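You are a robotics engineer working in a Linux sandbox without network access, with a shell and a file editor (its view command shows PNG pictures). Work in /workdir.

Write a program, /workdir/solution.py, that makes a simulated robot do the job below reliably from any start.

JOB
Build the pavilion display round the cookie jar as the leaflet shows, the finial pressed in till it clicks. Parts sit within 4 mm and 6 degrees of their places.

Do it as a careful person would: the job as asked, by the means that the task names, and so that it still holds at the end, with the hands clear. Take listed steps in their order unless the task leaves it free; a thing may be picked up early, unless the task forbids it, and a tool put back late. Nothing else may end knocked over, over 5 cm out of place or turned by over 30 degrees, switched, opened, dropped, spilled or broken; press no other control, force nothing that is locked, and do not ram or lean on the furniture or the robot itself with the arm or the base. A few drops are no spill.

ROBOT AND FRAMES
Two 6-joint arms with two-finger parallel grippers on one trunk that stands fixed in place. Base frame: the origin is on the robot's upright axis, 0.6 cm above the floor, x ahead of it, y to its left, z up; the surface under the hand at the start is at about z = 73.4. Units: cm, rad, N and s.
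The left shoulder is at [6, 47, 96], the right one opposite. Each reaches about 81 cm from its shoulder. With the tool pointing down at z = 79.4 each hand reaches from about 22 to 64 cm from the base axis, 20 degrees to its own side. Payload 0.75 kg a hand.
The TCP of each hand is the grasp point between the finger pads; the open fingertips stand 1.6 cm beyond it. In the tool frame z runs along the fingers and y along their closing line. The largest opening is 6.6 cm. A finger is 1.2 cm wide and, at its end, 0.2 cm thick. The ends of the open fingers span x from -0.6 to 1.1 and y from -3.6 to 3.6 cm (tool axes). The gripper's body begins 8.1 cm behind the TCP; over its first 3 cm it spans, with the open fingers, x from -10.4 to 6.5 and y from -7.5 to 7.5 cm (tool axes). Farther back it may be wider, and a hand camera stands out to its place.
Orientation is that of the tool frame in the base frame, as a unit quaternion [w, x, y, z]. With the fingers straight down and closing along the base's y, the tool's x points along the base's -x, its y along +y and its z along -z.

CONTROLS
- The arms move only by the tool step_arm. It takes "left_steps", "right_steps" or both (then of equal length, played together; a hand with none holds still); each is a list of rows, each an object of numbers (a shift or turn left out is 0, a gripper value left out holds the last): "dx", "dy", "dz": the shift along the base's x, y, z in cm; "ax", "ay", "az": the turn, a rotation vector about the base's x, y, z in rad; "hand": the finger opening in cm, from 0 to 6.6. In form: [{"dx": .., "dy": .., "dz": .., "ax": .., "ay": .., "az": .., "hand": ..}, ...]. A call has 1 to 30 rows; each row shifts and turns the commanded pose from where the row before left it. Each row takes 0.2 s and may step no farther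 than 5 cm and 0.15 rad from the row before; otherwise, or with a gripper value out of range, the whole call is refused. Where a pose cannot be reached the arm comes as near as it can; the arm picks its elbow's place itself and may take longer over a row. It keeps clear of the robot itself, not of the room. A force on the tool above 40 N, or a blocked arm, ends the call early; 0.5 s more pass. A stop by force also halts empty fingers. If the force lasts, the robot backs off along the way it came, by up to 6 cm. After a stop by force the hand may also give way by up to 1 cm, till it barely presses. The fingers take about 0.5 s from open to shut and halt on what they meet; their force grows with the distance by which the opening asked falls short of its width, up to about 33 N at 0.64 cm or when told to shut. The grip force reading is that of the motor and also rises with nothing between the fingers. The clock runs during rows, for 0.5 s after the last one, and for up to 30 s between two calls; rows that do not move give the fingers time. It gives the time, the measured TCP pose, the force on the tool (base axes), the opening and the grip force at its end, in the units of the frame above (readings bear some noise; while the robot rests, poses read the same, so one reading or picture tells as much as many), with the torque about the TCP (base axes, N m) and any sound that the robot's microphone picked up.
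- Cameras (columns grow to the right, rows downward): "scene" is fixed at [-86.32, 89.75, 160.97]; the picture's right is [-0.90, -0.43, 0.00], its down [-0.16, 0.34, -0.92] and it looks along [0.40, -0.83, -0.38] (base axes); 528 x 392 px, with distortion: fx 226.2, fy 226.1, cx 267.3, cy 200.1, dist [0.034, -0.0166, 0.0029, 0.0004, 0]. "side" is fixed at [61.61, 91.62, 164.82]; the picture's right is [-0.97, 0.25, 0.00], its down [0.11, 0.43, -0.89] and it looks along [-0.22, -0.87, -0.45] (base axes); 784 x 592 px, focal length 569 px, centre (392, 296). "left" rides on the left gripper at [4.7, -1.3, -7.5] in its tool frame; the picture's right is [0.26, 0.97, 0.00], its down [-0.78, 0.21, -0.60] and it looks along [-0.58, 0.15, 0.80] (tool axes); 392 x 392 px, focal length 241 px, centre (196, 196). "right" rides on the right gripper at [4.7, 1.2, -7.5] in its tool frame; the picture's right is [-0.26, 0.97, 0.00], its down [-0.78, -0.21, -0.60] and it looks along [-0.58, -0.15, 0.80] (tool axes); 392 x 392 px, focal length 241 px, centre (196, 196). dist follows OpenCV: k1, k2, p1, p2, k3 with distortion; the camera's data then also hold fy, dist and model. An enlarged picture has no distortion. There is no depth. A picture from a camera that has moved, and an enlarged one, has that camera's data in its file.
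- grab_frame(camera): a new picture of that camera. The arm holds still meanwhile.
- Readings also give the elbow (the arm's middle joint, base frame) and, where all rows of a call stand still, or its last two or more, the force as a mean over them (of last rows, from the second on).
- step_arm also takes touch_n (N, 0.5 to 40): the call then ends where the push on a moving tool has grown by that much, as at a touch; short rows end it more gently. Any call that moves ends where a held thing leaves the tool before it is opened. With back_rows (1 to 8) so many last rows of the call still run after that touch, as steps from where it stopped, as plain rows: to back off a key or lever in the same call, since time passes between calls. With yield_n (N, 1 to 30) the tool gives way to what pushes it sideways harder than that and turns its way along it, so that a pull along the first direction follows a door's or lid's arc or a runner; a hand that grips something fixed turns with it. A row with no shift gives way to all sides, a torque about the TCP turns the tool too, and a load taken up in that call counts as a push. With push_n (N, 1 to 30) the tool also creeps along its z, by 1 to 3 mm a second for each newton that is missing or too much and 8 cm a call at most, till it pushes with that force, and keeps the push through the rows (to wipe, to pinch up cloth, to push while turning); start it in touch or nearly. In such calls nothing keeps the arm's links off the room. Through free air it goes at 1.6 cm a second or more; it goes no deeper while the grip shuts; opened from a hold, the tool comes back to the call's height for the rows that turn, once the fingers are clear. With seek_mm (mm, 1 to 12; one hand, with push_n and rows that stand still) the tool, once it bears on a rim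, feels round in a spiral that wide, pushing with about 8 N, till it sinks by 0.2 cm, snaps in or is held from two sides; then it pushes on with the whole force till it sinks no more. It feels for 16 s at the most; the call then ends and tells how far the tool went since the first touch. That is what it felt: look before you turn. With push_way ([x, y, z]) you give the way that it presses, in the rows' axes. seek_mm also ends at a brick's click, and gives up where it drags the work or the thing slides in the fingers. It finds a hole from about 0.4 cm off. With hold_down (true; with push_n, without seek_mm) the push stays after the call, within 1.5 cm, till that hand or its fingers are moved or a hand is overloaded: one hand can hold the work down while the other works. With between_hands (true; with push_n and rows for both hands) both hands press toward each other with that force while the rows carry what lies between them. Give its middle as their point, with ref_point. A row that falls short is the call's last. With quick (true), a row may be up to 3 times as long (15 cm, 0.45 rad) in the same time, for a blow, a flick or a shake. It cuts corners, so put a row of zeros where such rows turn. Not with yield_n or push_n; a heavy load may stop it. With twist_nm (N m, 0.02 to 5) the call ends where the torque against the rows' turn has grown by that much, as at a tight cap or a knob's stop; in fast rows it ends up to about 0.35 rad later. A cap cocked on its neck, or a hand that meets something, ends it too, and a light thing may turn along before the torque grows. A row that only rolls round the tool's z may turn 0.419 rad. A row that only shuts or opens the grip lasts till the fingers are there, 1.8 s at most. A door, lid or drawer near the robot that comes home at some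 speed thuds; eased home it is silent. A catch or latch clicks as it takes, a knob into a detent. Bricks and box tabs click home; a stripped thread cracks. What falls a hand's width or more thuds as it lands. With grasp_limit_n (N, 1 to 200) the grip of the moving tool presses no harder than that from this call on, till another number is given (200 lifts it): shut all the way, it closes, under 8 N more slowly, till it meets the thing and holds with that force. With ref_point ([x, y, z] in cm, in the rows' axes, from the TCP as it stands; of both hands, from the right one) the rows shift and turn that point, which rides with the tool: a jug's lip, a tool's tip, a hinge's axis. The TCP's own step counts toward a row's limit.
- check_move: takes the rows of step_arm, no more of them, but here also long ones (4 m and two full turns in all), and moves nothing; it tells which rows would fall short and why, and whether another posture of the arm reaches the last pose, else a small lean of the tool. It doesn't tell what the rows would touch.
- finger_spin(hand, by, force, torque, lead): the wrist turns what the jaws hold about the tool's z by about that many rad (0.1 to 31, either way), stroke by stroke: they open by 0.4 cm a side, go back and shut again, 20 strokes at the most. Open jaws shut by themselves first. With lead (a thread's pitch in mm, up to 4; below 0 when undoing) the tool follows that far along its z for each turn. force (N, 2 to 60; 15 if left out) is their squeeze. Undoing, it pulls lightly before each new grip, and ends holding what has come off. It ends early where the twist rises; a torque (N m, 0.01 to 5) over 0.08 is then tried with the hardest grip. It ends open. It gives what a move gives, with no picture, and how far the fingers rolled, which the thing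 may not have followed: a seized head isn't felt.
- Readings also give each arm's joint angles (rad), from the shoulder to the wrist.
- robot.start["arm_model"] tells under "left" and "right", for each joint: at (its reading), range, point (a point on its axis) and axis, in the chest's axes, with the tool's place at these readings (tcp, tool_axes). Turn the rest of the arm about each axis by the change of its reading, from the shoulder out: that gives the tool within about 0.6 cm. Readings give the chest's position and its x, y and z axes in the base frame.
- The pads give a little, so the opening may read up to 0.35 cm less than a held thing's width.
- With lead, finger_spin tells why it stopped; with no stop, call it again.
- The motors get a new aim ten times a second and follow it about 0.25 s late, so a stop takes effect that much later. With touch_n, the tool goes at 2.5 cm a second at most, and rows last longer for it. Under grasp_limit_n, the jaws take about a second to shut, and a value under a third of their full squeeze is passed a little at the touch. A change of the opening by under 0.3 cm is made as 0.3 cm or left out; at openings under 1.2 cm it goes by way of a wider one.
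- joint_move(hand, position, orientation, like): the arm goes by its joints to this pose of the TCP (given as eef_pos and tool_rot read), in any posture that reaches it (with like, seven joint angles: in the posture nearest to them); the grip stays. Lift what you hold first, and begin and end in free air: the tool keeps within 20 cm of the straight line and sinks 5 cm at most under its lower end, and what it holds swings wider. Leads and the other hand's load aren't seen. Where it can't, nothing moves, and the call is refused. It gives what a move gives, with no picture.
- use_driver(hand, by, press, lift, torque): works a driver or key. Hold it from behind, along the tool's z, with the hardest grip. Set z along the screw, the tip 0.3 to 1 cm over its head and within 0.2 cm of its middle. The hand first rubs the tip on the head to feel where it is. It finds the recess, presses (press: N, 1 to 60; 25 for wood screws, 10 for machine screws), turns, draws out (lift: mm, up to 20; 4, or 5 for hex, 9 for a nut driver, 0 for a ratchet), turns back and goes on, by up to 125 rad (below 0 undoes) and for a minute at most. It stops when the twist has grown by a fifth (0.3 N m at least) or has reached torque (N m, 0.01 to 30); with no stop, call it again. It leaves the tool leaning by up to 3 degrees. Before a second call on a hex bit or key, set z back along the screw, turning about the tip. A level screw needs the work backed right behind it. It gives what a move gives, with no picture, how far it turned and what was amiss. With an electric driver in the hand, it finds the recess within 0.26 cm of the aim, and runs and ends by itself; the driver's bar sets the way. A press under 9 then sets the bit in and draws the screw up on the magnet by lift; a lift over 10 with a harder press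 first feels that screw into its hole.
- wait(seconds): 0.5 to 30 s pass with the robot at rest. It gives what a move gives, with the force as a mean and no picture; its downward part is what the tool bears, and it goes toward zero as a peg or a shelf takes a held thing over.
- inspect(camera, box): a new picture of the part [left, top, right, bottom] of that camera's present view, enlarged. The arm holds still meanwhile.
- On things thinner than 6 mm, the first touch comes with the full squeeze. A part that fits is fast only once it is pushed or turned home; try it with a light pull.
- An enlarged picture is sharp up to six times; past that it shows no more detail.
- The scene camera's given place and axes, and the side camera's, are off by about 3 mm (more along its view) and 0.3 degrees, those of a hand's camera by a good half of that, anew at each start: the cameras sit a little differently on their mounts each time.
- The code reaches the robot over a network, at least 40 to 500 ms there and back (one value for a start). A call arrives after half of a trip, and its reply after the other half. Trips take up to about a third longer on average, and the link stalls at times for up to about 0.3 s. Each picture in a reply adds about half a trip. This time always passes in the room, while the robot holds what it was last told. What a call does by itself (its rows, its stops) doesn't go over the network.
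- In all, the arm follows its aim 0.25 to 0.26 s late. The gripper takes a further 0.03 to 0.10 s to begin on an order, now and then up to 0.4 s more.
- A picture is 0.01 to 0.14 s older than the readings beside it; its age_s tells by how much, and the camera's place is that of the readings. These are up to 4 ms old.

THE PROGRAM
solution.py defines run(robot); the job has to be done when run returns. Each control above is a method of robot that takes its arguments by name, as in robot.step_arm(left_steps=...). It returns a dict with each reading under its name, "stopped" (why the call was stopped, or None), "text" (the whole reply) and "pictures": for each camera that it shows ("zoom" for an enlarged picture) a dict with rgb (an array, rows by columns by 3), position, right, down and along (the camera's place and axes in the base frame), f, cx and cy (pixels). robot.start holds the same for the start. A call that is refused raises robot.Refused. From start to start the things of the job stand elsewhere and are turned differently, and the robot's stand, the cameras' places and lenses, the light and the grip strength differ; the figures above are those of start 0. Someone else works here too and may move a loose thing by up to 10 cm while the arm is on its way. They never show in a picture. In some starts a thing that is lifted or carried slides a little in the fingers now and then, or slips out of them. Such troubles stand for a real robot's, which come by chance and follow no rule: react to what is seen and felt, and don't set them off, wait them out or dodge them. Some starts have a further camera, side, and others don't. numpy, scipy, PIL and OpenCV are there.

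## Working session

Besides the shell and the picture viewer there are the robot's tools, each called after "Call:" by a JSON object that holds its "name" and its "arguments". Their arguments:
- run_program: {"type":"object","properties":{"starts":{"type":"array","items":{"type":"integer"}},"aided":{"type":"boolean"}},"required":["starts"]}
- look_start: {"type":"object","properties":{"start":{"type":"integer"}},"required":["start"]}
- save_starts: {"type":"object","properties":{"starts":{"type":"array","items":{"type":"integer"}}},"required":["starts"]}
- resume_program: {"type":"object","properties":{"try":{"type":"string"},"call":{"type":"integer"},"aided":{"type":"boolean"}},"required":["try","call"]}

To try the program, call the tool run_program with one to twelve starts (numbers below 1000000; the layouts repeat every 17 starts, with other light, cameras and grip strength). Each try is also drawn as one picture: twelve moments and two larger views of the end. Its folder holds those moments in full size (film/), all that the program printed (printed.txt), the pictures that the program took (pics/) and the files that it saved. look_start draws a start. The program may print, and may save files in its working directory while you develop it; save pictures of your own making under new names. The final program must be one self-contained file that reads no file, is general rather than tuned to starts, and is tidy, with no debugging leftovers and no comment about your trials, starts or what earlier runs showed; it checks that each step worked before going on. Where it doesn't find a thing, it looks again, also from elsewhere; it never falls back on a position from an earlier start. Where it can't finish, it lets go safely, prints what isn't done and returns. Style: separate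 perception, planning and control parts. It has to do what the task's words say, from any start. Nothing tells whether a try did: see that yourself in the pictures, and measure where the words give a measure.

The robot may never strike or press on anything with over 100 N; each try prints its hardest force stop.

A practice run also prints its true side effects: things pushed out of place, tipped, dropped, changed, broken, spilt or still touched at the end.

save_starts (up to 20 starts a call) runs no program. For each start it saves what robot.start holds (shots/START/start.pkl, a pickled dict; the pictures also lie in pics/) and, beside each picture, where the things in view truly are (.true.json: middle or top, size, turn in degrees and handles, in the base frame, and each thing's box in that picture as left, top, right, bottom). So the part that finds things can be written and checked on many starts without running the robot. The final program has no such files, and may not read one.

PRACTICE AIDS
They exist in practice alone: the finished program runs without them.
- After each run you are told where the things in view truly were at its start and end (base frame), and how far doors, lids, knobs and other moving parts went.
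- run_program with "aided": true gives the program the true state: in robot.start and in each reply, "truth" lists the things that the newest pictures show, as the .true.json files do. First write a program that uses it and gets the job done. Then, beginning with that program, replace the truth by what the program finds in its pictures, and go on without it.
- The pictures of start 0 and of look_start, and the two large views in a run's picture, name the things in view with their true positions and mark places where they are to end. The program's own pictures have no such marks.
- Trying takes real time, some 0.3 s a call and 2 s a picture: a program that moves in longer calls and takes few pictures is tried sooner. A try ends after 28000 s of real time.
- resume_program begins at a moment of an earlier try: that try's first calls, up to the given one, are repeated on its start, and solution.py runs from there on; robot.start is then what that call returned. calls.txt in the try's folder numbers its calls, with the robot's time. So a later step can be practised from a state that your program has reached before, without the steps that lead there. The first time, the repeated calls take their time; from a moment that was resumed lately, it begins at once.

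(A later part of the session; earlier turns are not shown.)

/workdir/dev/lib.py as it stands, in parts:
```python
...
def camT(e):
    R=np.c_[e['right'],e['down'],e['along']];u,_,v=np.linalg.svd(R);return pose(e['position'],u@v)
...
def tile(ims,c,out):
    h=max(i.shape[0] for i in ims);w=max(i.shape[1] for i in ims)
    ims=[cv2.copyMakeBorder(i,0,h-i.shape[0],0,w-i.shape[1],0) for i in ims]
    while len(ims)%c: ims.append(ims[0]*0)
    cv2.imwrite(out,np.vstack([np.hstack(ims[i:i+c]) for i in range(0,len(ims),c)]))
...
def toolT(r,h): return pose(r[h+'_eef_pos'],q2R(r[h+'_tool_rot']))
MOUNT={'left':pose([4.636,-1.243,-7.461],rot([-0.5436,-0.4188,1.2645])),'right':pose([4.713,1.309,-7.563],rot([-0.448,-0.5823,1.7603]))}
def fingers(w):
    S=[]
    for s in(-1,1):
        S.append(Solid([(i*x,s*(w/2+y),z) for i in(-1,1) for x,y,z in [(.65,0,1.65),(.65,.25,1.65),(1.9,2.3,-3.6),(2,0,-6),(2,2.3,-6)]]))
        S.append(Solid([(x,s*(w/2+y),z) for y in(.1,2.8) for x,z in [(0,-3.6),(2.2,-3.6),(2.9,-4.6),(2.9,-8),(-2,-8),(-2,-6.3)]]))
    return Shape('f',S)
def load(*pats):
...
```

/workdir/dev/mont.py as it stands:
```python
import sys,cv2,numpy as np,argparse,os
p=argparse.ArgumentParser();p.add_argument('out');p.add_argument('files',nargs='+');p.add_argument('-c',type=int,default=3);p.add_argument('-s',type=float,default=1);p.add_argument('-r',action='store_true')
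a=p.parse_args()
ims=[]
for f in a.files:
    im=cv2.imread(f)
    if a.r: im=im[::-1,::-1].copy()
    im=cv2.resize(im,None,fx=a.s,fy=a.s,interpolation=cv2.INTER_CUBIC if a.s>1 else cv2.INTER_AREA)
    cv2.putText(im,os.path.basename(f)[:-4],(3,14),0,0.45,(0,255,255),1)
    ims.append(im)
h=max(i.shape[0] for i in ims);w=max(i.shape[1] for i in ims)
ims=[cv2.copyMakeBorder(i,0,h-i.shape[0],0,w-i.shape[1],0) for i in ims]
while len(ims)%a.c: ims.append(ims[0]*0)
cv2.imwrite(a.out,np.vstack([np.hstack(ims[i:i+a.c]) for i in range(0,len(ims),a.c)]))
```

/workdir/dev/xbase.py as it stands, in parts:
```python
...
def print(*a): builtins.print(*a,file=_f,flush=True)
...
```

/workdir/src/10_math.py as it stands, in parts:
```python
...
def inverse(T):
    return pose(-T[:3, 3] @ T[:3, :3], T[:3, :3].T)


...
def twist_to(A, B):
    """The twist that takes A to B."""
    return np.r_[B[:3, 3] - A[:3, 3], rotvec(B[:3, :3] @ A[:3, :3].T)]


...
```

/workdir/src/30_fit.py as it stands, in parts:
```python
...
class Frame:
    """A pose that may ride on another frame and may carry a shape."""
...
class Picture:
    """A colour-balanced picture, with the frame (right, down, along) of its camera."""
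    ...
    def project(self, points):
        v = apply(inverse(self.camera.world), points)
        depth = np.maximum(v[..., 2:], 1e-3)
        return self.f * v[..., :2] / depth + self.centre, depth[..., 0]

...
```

View /workdir/pics/layouts.png

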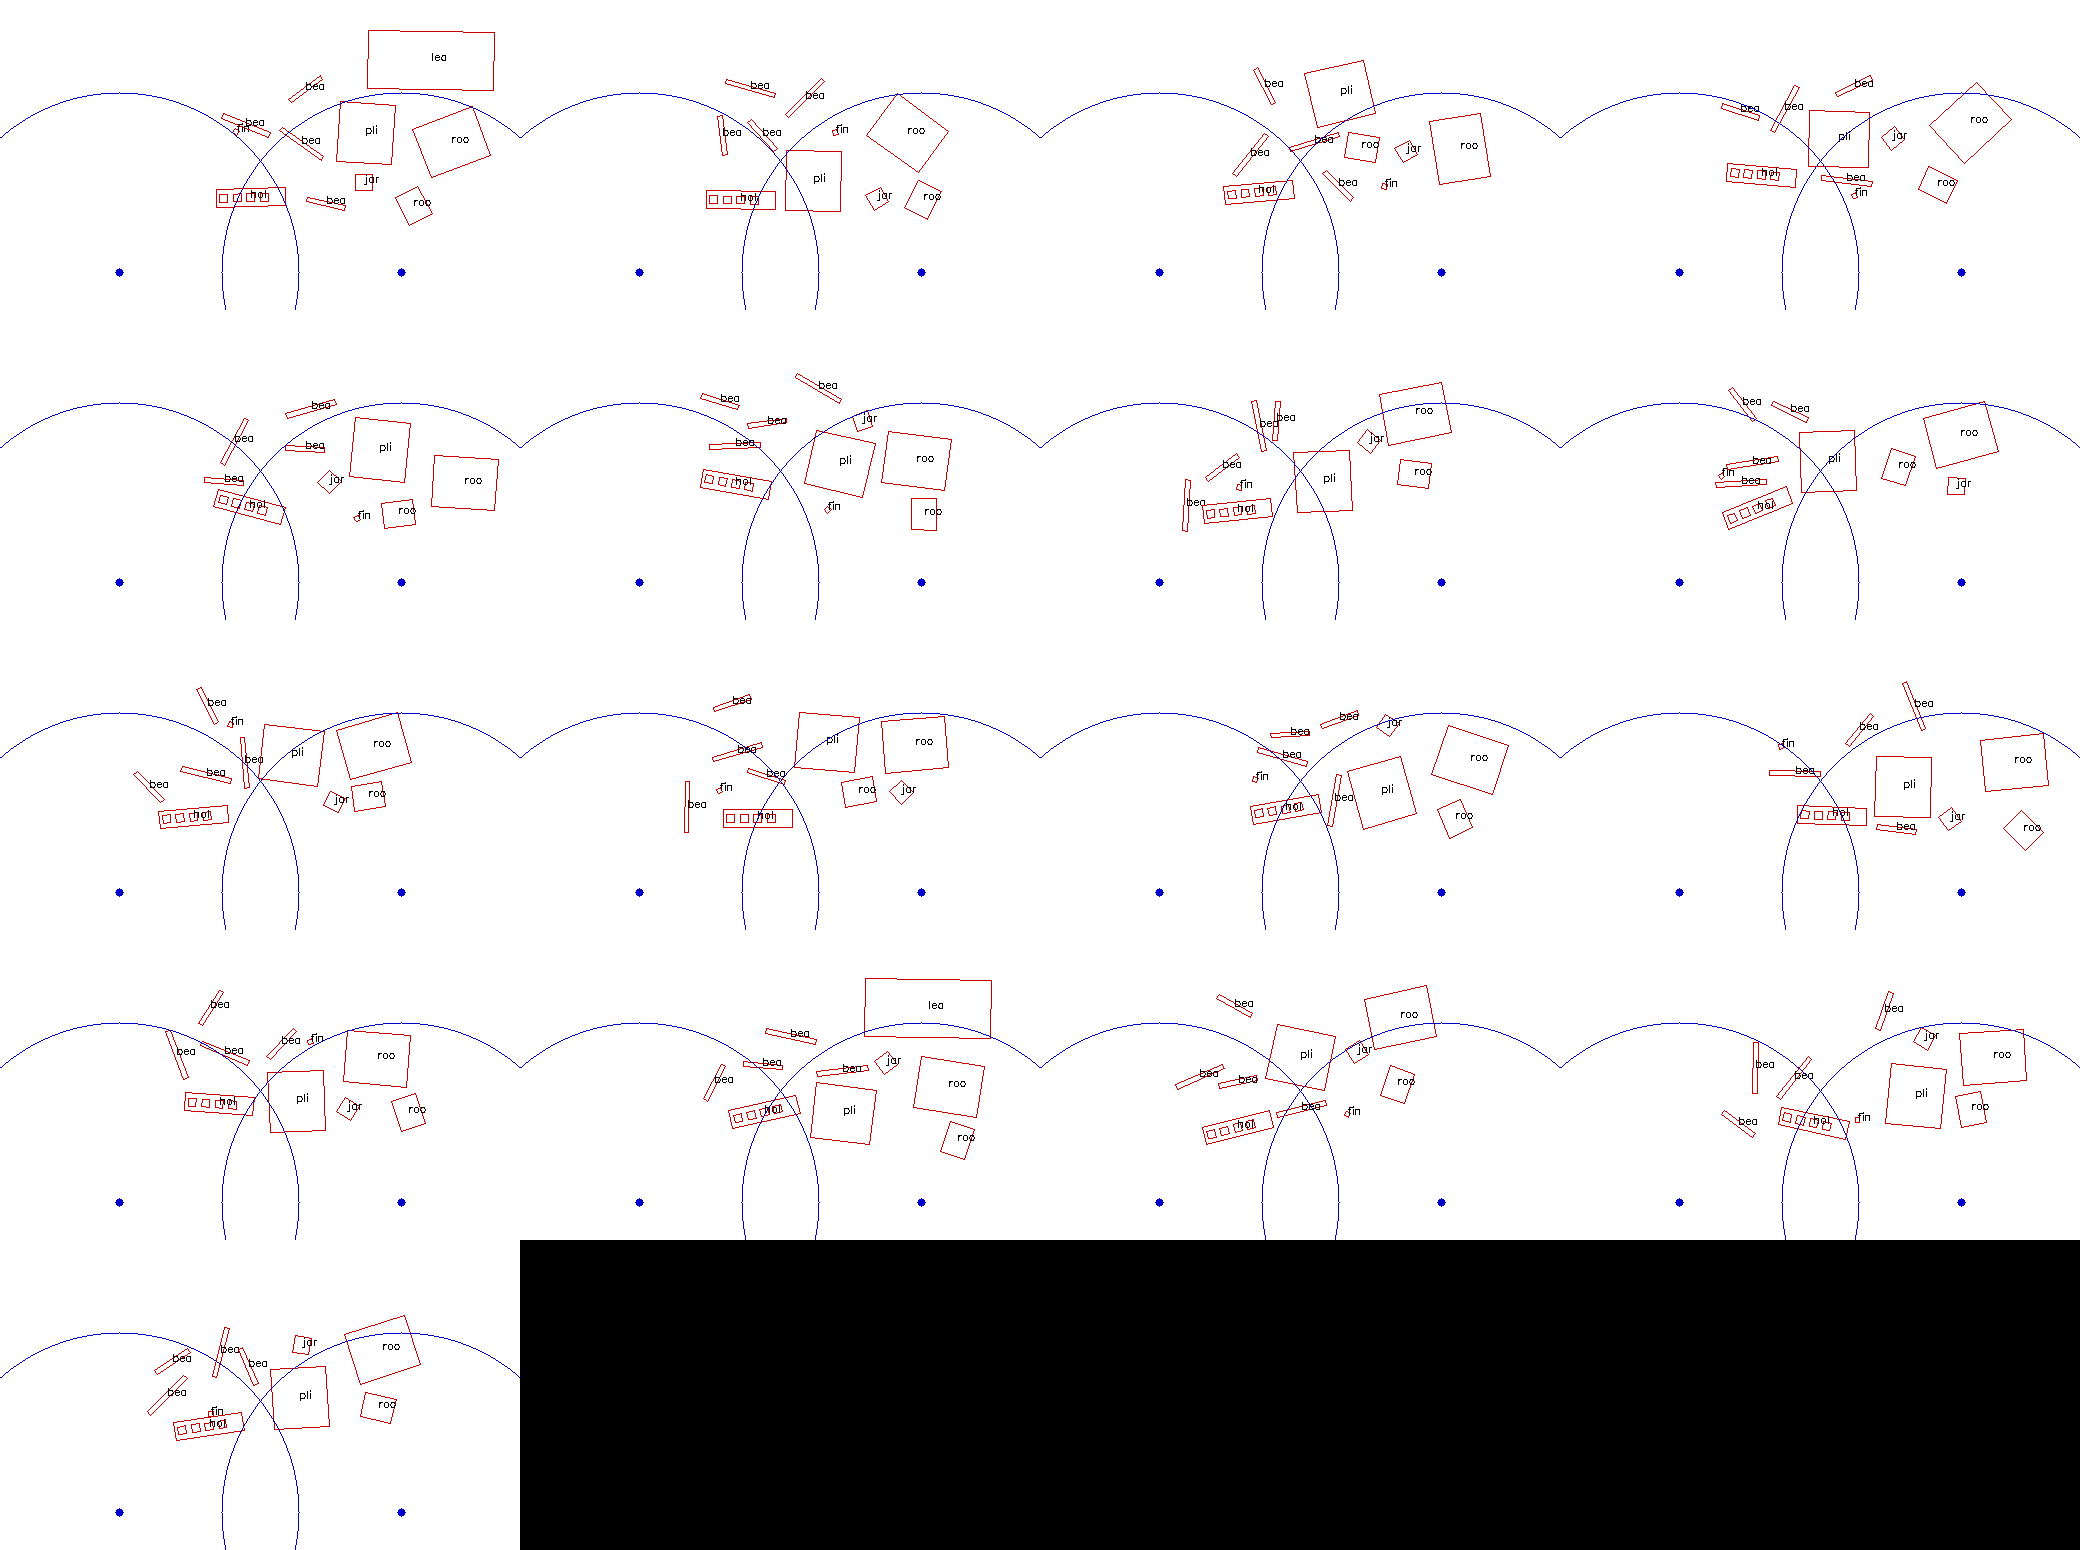

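View /workdir/start0/pics/000_side.png

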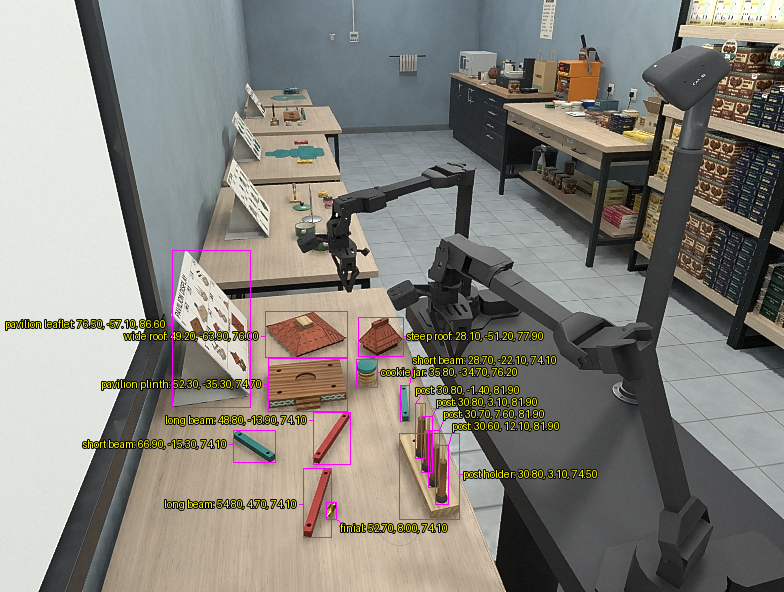

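```bash
cd /workdir && python dev/layouts.py | cut -c1-420; ls pics runs/005_start0/pics | head -120
```

```text
== 0 L [28.44, 5.92, 107.77] R [39.84, -39.53, 102.01] chest [0.02, 0.01, 96.01] [6.0, 47.0, 0.0] {'scene': ([-86.32, 89.75, 160.97], 226.2), 'side': ([61.61, 91.62, 164.82], 569.0)}
   cookie jar 35.8,-34.7 y-91; finial 52.7,8.0 y-125; long beam 48.8,-13.9 y-125; long beam 54.8,4.7 y68; leaflet 76.5,-57.1 y-91; plinth 52.3,-35.3 y176; z73.3; post holder 30.8,3.1 y-89; short beam 28.7,-22.1 y-103; short beam 66.9,-15.3 y127; steep roof 28.1,-51.2 y-152; wide roof 49.2,-63.9 y111
== 1 L [27.77, 8.43, 106.86] R [37.58, -18.34, 99.33] chest [-0.0, 0.01, 95.98] [6.0, 47.0, 0.0] {'scene': ([66.62, 38.11, 233.27], 198.6), 'side': ([-57.04, 72.98, 233.27], 371.4)}
   cookie jar 30.4,-32.4 y-59; finial 52.5,-18.4 y107; long beam 64.0,-8.4 y-45; long beam 67.2,9.9 y74; plinth 36.3,-11.2 y-1; z73.9; post holder 30.0,13.1 y-91; short beam 51.6,5.8 y-138; short beam 51.5,19.2 y7; steep roof 30.1,-47.7 y153; wide roof 52.2,-42.6 y54
== 2 L [34.96, 5.4, 96.36] R [36.2, -21.03, 103.9] chest [-0.0, 0.0, 96.0] [6.0, 47.0, 0.0] {'scene': ([-152.27, -581.2, 219.79], 244.5), 'side': ([16.93, 51.53, 231.57], 306.3)}
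   cookie jar 46.2,-35.4 y-149; finial 34.5,-28.2 y166; long beam 49.3,-4.8 y107; long beam 45.0,16.4 y141; plinth 65.4,-13.4 y103; z74.5; post holder 32.6,13.7 y-85; short beam 67.9,11.8 y-153; short beam 34.8,-12.8 y45; steep roof 47.5,-20.6 y82; wide roof 47.1,-53.4 y-171
== 3 L [32.76, 13.4, 100.26] R [33.41, -11.72, 98.8] chest [-0.02, -0.01, 96.01] [6.0, 47.0, 0.0] {'scene': ([-72.94, 223.01, 205.67], 496.4), 'side': ([59.84, 76.19, 158.87], 400.5)}
   cookie jar 50.5,-24.2 y38; finial 31.4,-11.5 y-71; long beam 36.4,-8.9 y83; long beam 60.3,11.8 y-29; plinth 50.3,-6.2 y-91; z74.4; post holder 38.3,19.5 y-95; short beam 67.9,-11.4 y-65; short beam 59.4,26.5 y-108; steep roof 35.0,-39.2 y-115; wide roof 55.8,-50.2 y-47
== 4 L [28.64, 4.71, 104.59] R [32.17, -35.55, 106.13] chest [-0.0, 0.01, 96.01] [6.0, 47.0, 0.0] {'scene': ([-197.86, 183.93, 225.44], 390.0), 'side': ([-25.37, 145.13, 211.94], 670.4)}
   cookie jar 39.3,-23.2 y-134; finial 27.1,-32.4 y-62; long beam 52.8,8.5 y-29; long beam 63.7,-17.0 y106; plinth 50.0,-39.9 y-6; z73.6; post holder 31.0,3.5 y-105; short beam 50.4,-15.1 y87; short beam 39.5,12.0 y-94; steep roof 28.7,-46.2 y-83; wide roof 39.0,-68.2 y86
== 5 L [26.29, 12.38, 107.6] R [32.71, -13.43, 101.95] chest [-0.01, 0.01, 96.0] [6.0, 47.0, 0.0] {'scene': ([38.46, 81.22, 193.3], 237.0), 'side': ([-92.18, 109.08, 217.73], 305.0)}
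   cookie jar 59.6,-27.5 y-161; finial 30.1,-15.9 y137; long beam 51.4,14.9 y92; long beam 70.5,-12.8 y60; plinth 45.4,-19.9 y77; z74.8; post holder 38.6,14.7 y-100; short beam 58.9,4.3 y98; short beam 66.1,20.0 y73; steep roof 28.6,-48.0 y179; wide roof 46.3,-45.5 y83
== 6 L [37.52, 30.21, 103.04] R [34.85, -6.16, 99.68] chest [0.01, 0.0, 96.0] [6.0, 47.0, 0.0] {'scene': ([-188.68, 79.96, 207.13], 267.6), 'side': ([-31.09, -630.09, 226.05], 565.1)}
   cookie jar 52.8,-23.0 y50; finial 37.5,20.3 y-98; long beam 58.0,13.6 y-169; long beam 31.5,37.9 y-3; plinth 39.5,-7.7 y3; z73.3; post holder 29.6,20.8 y-84; short beam 44.1,25.8 y-52; short beam 59.7,7.9 y-4; steep roof 42.0,-38.2 y82; wide roof 62.1,-38.4 y101
== 7 L [32.08, 33.32, 103.81] R [39.24, -61.2, 94.94] chest [-0.01, -0.0, 96.0] [6.0, 47.0, 0.0] {'scene': ([-29.05, 116.37, 196.37], 364.3), 'side': ([-70.5, -639.34, 196.37], 606.9)}
   cookie jar 37.9,-45.5 y88; finial 41.4,32.8 y-55; long beam 38.9,26.2 y93; long beam 45.6,22.5 y-81; plinth 46.1,-2.7 y-178; z74.4; post holder 30.6,20.8 y-68; short beam 62.7,9.9 y65; short beam 65.1,25.9 y38; steep roof 44.3,-26.1 y162; wide roof 55.0,-46.9 y105
== 8 L [37.5, 18.55, 99.7] R [33.63, -11.05, 103.6] chest [0.01, 0.01, 95.99] [6.0, 47.0, 0.0] {'scene': ([-129.55, 62.74, 209.71], 221.0), 'side': ([-149.08, 131.08, 233.64], 541.0)}
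   cookie jar 36.0,-24.7 y65; finial 61.8,9.7 y160; long beam 49.1,5.1 y-175; long beam 45.0,17.9 y-104; plinth 51.6,-10.4 y83; z73.1; post holder 31.0,22.1 y-85; short beam 40.9,37.0 y44; short beam 68.1,17.4 y27; steep roof 37.8,-36.1 y98; wide roof 54.6,-37.9 y-74
== 9 L [30.94, 17.21, 108.51] R [28.22, -6.63, 103.85] chest [0.01, 0.03, 96.0] [6.0, 47.0, 0.0] {'scene': ([-137.37, -637.59, 156.79], 530.1), 'side': ([43.97, 106.3, 169.08], 543.9)}
   cookie jar 39.2,-40.5 y-137; finial 39.9,20.1 y-62; long beam 34.3,31.0 y-1; long beam 52.6,14.2 y107; plinth 55.8,-15.6 y85; z73.6; post holder 30.6,7.4 y-90; short beam 44.5,4.5 y72; short beam 68.9,15.9 y-71; steep roof 39.3,-26.3 y-80; wide roof 55.1,-45.0 y95
== 10 L [27.99, 7.33, 105.12] R [35.72, -21.76, 106.06] chest [0.0, -0.02, 95.98] [6.0, 47.0, 0.0] {'scene': ([-128.23, 113.54, 185.9], 287.1), 'side': ([-203.26, -664.23, 195.08], 813.3)}
   cookie jar 61.5,-29.3 y-35; finial 43.4,14.9 y165; long beam 36.5,-11.5 y-10; long beam 51.0,5.8 y-106; plinth 39.1,-27.3 y-164; z73.9; post holder 33.6,4.8 y-80; short beam 58.5,3.2 y93; short beam 63.4,-13.2 y110; steep roof 30.4,-51.7 y24; wide roof 50.0,-56.8 y71
== 11 L [35.02, 5.44, 103.0] R [33.18, -25.49, 107.52] chest [0.01, -0.0, 95.99] [6.0, 47.0, 0.0] {'scene': ([-117.88, 200.7, 223.02], 445.5), 'side': ([-206.55, -622.38, 199.37], 676.8)}
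   cookie jar 30.2,-43.4 y-53; finial 54.6,12.9 y-159; long beam 68.0,-31.4 y22; long beam 45.5,8.3 y-92; plinth 40.9,-27.7 y179; z73.6; post holder 31.4,-4.0 y-92; short beam 26.9,-25.5 y83; short beam 60.1,-13.2 y141; steep roof 26.4,-67.9 y-135; wide roof 49.1,-64.8 y96
== 12 L [27.74, 8.31, 105.56] R [32.04, -15.12, 100.97] chest [-0.0, 0.01, 96.01] [6.0, 47.0, 0.0] {'scene': ([-148.67, -660.26, 208.42], 469.6), 'side': ([-171.7, 154.3, 208.42], 494.5)}
   cookie jar 36.9,-29.3 y-33; finial 59.4,-16.8 y110; long beam 55.6,11.7 y67; long beam 55.1,27.7 y-159; plinth 39.4,-12.2 y2; z74.4; post holder 38.6,13.6 y-94; short beam 70.7,16.4 y148; short beam 58.7,-7.3 y137; steep roof 35.9,-49.4 y18; wide roof 53.8,-39.0 y85
== 13 L [34.83, 6.07, 96.52] R [41.1, -37.45, 100.86] chest [-0.0, 0.01, 96.01] [6.0, 47.0, 0.0] {'scene': ([-67.88, 100.09, 150.17], 272.9), 'side': ([57.68, 49.04, 204.95], 303.8)}
   cookie jar 52.3,-35.4 y-141; long beam 49.6,-20.8 y-83; long beam 61.2,-3.6 y-103; leaflet 70.5,-49.4 y-91; plinth 35.4,-21.1 y83; z74.7; post holder 36.0,5.2 y-77; short beam 45.8,21.8 y-27; short beam 51.4,5.7 y-95; steep roof 26.5,-59.1 y162; wide roof 44.4,-56.3 y-99
== 14 L [30.06, 18.68, 108.64] R [26.52, -11.77, 107.01] chest [0.01, 0.02, 96.0] [6.0, 47.0, 0.0] {'scene': ([-191.27, 10.43, 226.52], 205.7), 'side': ([-79.12, 102.06, 210.0], 514.7)}
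   cookie jar 55.9,-19.1 y123; finial 35.1,-15.9 y-26; long beam 37.0,-0.5 y103; long beam 47.8,33.4 y114; plinth 54.1,-0.3 y-102; z74.7; post holder 30.8,20.7 y-76; short beam 46.0,20.6 y102; short beam 71.3,21.7 y-120; steep roof 45.1,-32.4 y-19; wide roof 67.4,-33.5 y-78
== 15 L [28.74, 4.18, 108.26] R [34.22, -29.91, 103.24] chest [0.01, -0.0, 96.0] [6.0, 47.0, 0.0] {'scene': ([-129.02, 92.03, 234.63], 288.5), 'side': ([22.69, 137.8, 225.97], 550.3)}
   cookie jar 60.4,-34.9 y-120; finial 33.3,-12.5 y-178; long beam 50.8,21.5 y-2; long beam 47.3,8.6 y-38; plinth 41.3,-31.9 y174; z73.8; post holder 32.3,2.1 y-102; short beam 32.0,27.2 y-127; short beam 69.6,-21.5 y161; steep roof 36.8,-50.4 y-169; wide roof 54.2,-57.8 y-86
== 16 L [35.62, 21.93, 99.67] R [32.81, -13.32, 104.44] chest [-0.01, -0.0, 96.0] [6.0, 47.0, 0.0] {'scene': ([-139.12, 94.29, 200.11], 322.0), 'side': ([-59.24, -642.76, 200.11], 677.2)}
   cookie jar 61.6,-14.0 y-99; finial 38.6,16.4 y-87; long beam 59.2,13.1 y166; long beam 44.9,30.9 y135; plinth 44.0,-13.3 y4; z74.7; post holder 34.5,17.0 y-82; short beam 56.2,29.2 y-57; short beam 54.5,3.9 y23; steep roof 40.7,-39.4 y-103; wide roof 60.1,-40.9 y108
{'cookie jar': {((5.5, 5.5, 5.7), 0)}, 'finial': {((1.6, 1.6, 4.4), 90)}, 'long beam': {((17.0, 1.6, 1.6), 0)}, 'pavilion leaflet': {((42.0, 19.3, 26.5), 0)}, 'pavilion plinth': {((20.0, 18.4, 2.8), 0)}, 'post': {((2.6, 2.6, 15.5), 0)}, 'post holder': {((23.0, 6.0, 2.4), 0)}, 'short beam': {((13.0, 1.6, 1.6), 0)}, 'steep roof': {((10.4, 8.4, 9.1), 0)}, 'wide roof': {((21.2, 17.2, 5.4), 0)}}
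pics:
a1.png
a2.png
a3.png
a4.png
a5.png
a6.png
layouts.png
m.png
m2.png

runs/005_start0/pics:
000_left.json
000_left.png
000_right.json
000_right.png
000_scene.json
000_scene.png
000_side.json
000_side.png
004_right.json
004_right.png
007_right.json
007_right.png
008_zoom.json
008_zoom.png
010_right.json
010_right.png
014_right.json
014_right.png
015_zoom.json
015_zoom.png
017_right.json
017_right.png
019_right.json
019_right.png
023_left.json
023_left.png
024_zoom.json
024_zoom.png
026_left.json
026_left.png
027_zoom.json
027_zoom.png
037_right.json
037_right.png
040_right.json
040_right.png
041_zoom.json
041_zoom.png
043_right.json
043_right.png
047_right.json
047_right.png
048_zoom.json
048_zoom.png
050_right.json
050_right.png
053_right.json
053_right.png
055_left.json
055_left.png
056_zoom.json
056_zoom.png
059_left.json
059_left.png
060_zoom.json
060_zoom.png
069_right.json
069_right.png
072_right.json
072_right.png
073_zoom.json
073_zoom.png
076_right.json
076_right.png
079_right.json
079_right.png
080_zoom.json
080_zoom.png
082_right.json
082_right.png
085_right.json
085_right.png
087_left.json
087_left.png
088_zoom.json
088_zoom.png
091_left.json
091_left.png
092_zoom.json
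092_zoom.png
101_right.json
101_right.png
104_right.json
104_right.png
106_zoom.json
106_zoom.png
108_right.json
108_right.png
111_right.json
111_right.png
112_zoom.json
112_zoom.png
114_right.json
114_right.png
117_right.json
117_right.png
119_left.json
119_left.png
120_zoom.json
120_zoom.png
122_left.json
122_left.png
123_zoom.json
123_zoom.png
```

```bash
cd /workdir && python dev/mont.py pics/m.png $(ls runs/005_start0/pics/*.png | grep -v 000_ | head -48) -c 8 -s 0.6; cat shots/0/pics/000_side.true.json | head -c 1500
```

```text
{"time_s": 0.0, "things": [{"name": "pavilion plinth", "centre": [52.3, -35.3, 74.7], "size": [20.0, 18.4, 2.8], "yaw": 176.0, "tilt": 0, "foot_top_z": [73.3, 76.1], "box": [268, 358, 347, 411]}, {"name": "post", "centre": [30.6, 12.1, 81.9], "size": [2.6, 2.6, 15.5], "yaw": -89.0, "tilt": 0, "foot_top_z": [74.1, 89.6], "box": [435, 445, 448, 504]}, {"name": "post", "centre": [30.7, 7.6, 81.9], "size": [2.6, 2.6, 15.5], "yaw": -89.0, "tilt": 0, "foot_top_z": [74.1, 89.6], "box": [428, 430, 439, 487]}, {"name": "post", "centre": [30.8, 3.1, 81.9], "size": [2.6, 2.6, 15.5], "yaw": -89.0, "tilt": 0, "foot_top_z": [74.1, 89.6], "box": [421, 416, 432, 472]}, {"name": "post", "centre": [30.8, -1.4, 81.9], "size": [2.6, 2.6, 15.5], "yaw": -89.0, "tilt": 0, "foot_top_z": [74.1, 89.6], "box": [415, 403, 425, 458]}, {"name": "cookie jar", "centre": [35.8, -34.7, 76.2], "size": [5.5, 5.5, 5.7], "yaw": -91.0, "tilt": 0, "foot_top_z": [73.3, 79.0], "box": [356, 359, 377, 387]}, {"name": "long beam", "centre": [48.8, -13.9, 74.1], "size": [17.0, 1.6, 1.6], "yaw": -125.0, "tilt": 0, "foot_top_z": [73.3, 74.9], "box": [313, 412, 350, 464]}, {"name": "long beam", "centre": [54.8, 4.7, 74.1], "size": [17.0, 1.6, 1.6], "yaw": 68.0, "tilt": 0, "foot_top_z":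 [73.3, 74.9], "box": [303, 468, 331, 537]}, {"name": "short beam", "centre": [28.7, -22.1, 74.1], "size": [13.0, 1.6, 1.6], "yaw": -103.0, "tilt": 0, "foot_top_z": [73.3, 74.9], "box": [400, 385, 409, 421]}, {"name": "short beam", "centre": [
```

View /workdir/pics/m.png

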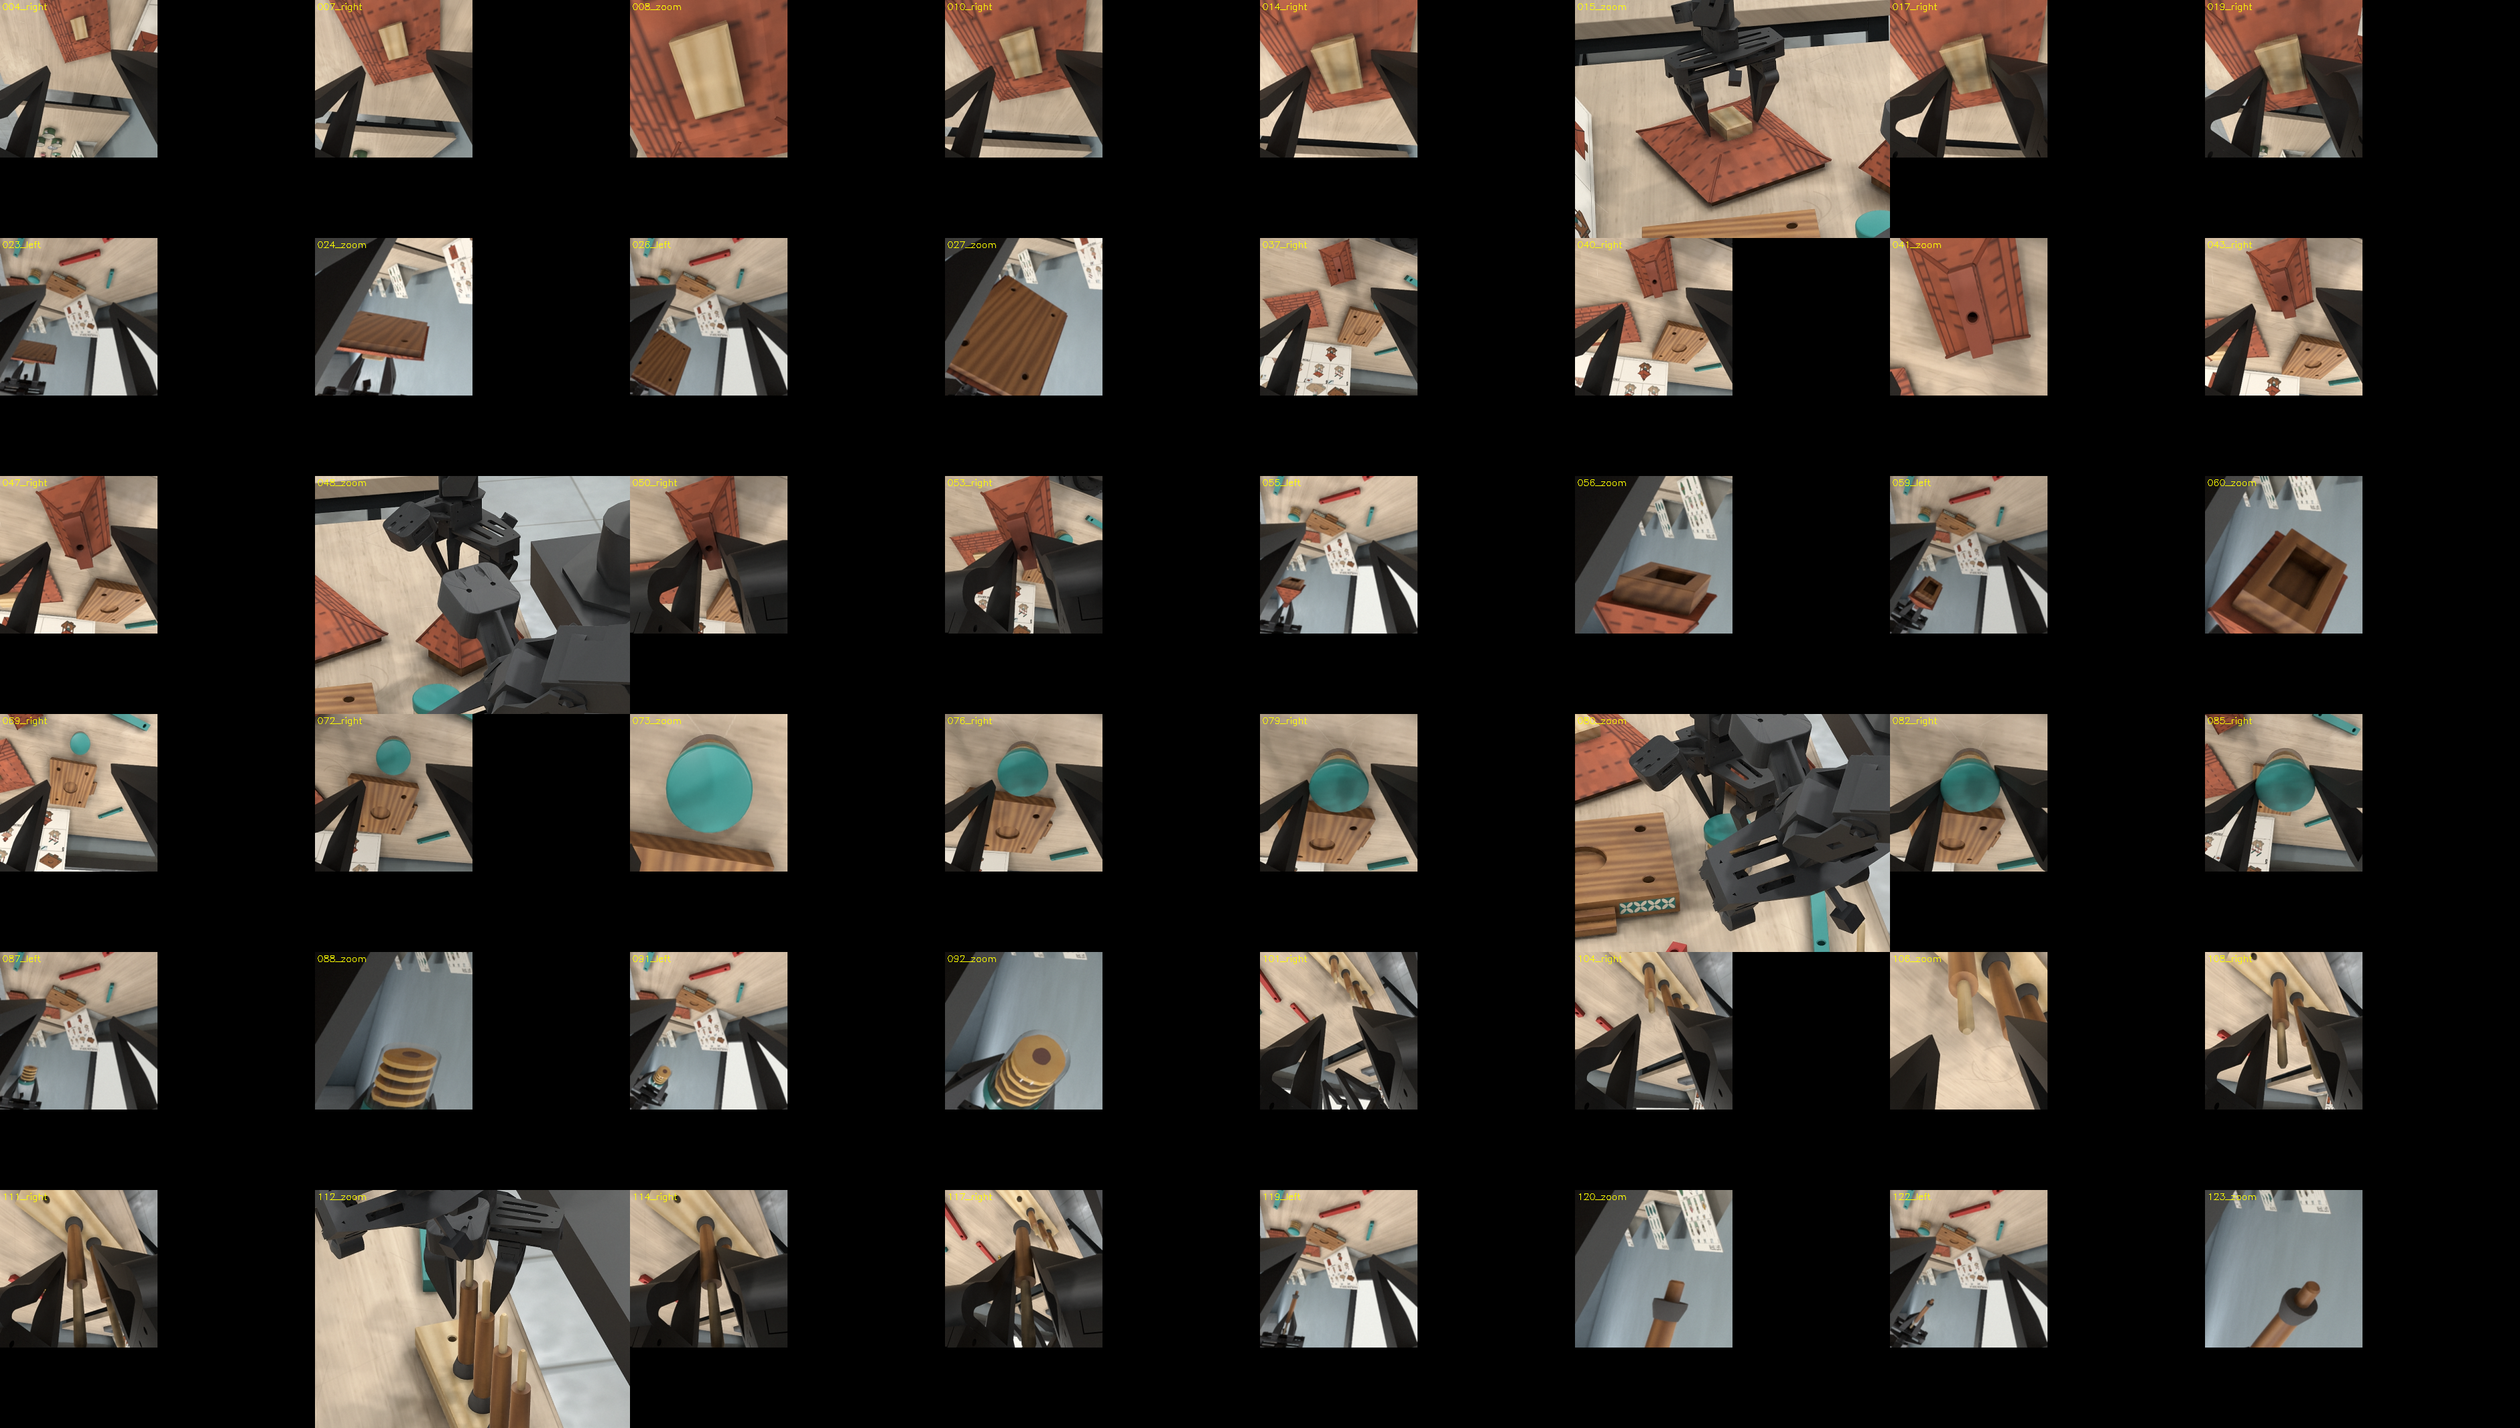

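```bash
cd /workdir/dev && cat > t6.py <<'E'
from lib import *
for s in range(17):
    d=pickle.load(open(f'../shots/{s}/start.pkl','rb'))
    o=[]
    for h in('left','right'):
        p=d['pictures'][h];M=inverse(toolT(d,h))@camT(p)
        o.append((p['f'],p['cx'],'dist' in p,twist_to(MOUNT[h],M).round(3)))
    if s<6: print(s,*o)
print(d['pictures']['left'].keys(),d.keys());print(d['arm_model']['left']);print({k:v for k,v in d['pictures']['left'].items() if k!='rgb'})
ims=[]
for s,h in((0,'left'),(0,'right'),(5,'right')):
    d=pickle.load(open(f'../shots/{s}/start.pkl','rb'));p=d['pictures'][h]
    im=(255*(p['rgb']/255.)**.5).astype(np.uint8)[...,::-1];im=cv2.resize(im,None,fx=2,fy=2,interpolation=cv2.INTER_CUBIC)
    pic=Picture(p,Frame(MOUNT[h]),1)
    for so in fingers(6.6).solids[::2]:
        px,dp=pic.project(so.corners)
        cv2.polylines(im,[cv2.convexHull(np.rint((px+.5)*2).astype(np.int32))],True,(0,255,0))
    ims.append(im)
tile(ims,3,'../pics/m.png')
E
python t6.py
```

```text
0 (241.0, 196.0, False, array([ 0.011, -0.002,  0.01 , -0.001, -0.001, -0.001])) (241.0, 196.0, False, array([-0.017, -0.021,  0.004, -0.001, -0.   ,  0.   ]))
1 (241.0, 196.0, False, array([ 0.009, -0.022, -0.004, -0.   ,  0.001,  0.001])) (241.0, 196.0, False, array([-0.032, -0.055, -0.003,  0.   ,  0.001, -0.001]))
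2 (241.0, 196.0, False, array([-0.006, -0.013,  0.009,  0.   ,  0.002,  0.001])) (241.0, 196.0, False, array([-0.002,  0.   ,  0.01 ,  0.002,  0.   , -0.001]))
3 (241.0, 196.0, False, array([ 0.009,  0.008, -0.016,  0.001, -0.001, -0.001])) (241.0, 196.0, False, array([-0.01 , -0.019, -0.016,  0.001,  0.001, -0.003]))
4 (241.0, 196.0, False, array([-0.011, -0.012, -0.03 ,  0.   ,  0.001, -0.   ])) (241.0, 196.0, False, array([-0.015, -0.01 , -0.005, -0.   , -0.001, -0.   ]))
5 (241.0, 196.0, False, array([ 0.024, -0.007, -0.008, -0.001, -0.002,  0.   ])) (241.0, 196.0, False, array([-0.045, -0.026, -0.003,  0.   ,  0.001,  0.   ]))
dict_keys(['position', 'right', 'down', 'along', 'f', 'cx', 'cy', 'age_s', 'rgb']) dict_keys(['stopped', 'text', 'time_s', 'left_eef_pos', 'left_tool_rot', 'left_contact_force', 'left_ft_torque', 'left_width', 'left_grip_force', 'left_joint angles', 'left_elbow', 'right_eef_pos', 'right_tool_rot', 'right_contact_force', 'right_ft_torque', 'right_width', 'right_grip_force', 'right_joint angles', 'right_elbow', 'chest position', 'chest axes', 'pictures', 'arm_model'])
{'at': [0.70215, 0.12043, 0.0, 1.63171, -0.00017, 1.4015, 0.69953], 'range': [[-3.05433, 3.05433], [-1.81514, 1.22173], [0.0, 0.0], [0.03491, 3.10669], [-3.05433, 3.05433], [-1.8326, 2.19911], [-3.05433, 3.05433]], 'point': [[6.0, 47.0, -4.8], [6.0, 47.0, 0.0], [6.0, 47.0, 0.0], [13.26, 40.86, 29.07], [28.28, 28.15, 25.46], [35.79, 21.8, 23.66], [35.7, 21.88, 13.19]], 'axis': [[0.0, 0.0, -1.0], [0.6459, 0.7635, 0.0], [0.0, 0.0, 0.0], [0.6459, 0.7635, 0.0], [-0.751, 0.6353, 0.1803], [0.6459, 0.7634, 0.0002], [0.009, -0.0078, 0.9999]], 'slides': [False, False, False, False, False, False, False], 'tcp': [35.62, 21.95, 3.69], 'tool_axes': [[-1.0, 0.0018, 0.0082], [0.0018, 1.0, 0.0078],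 [-0.0082, 0.0078, -0.9999]]}
{'position': array([ 31.05,  20.63, 107.17]), 'right': array([-0.255,  0.967,  0.009]), 'down': array([0.781, 0.2  , 0.592]), 'along': array([ 0.571,  0.158, -0.806]), 'f': 241.0, 'cx': 196.0, 'cy': 196.0, 'age_s': 0.046}
```

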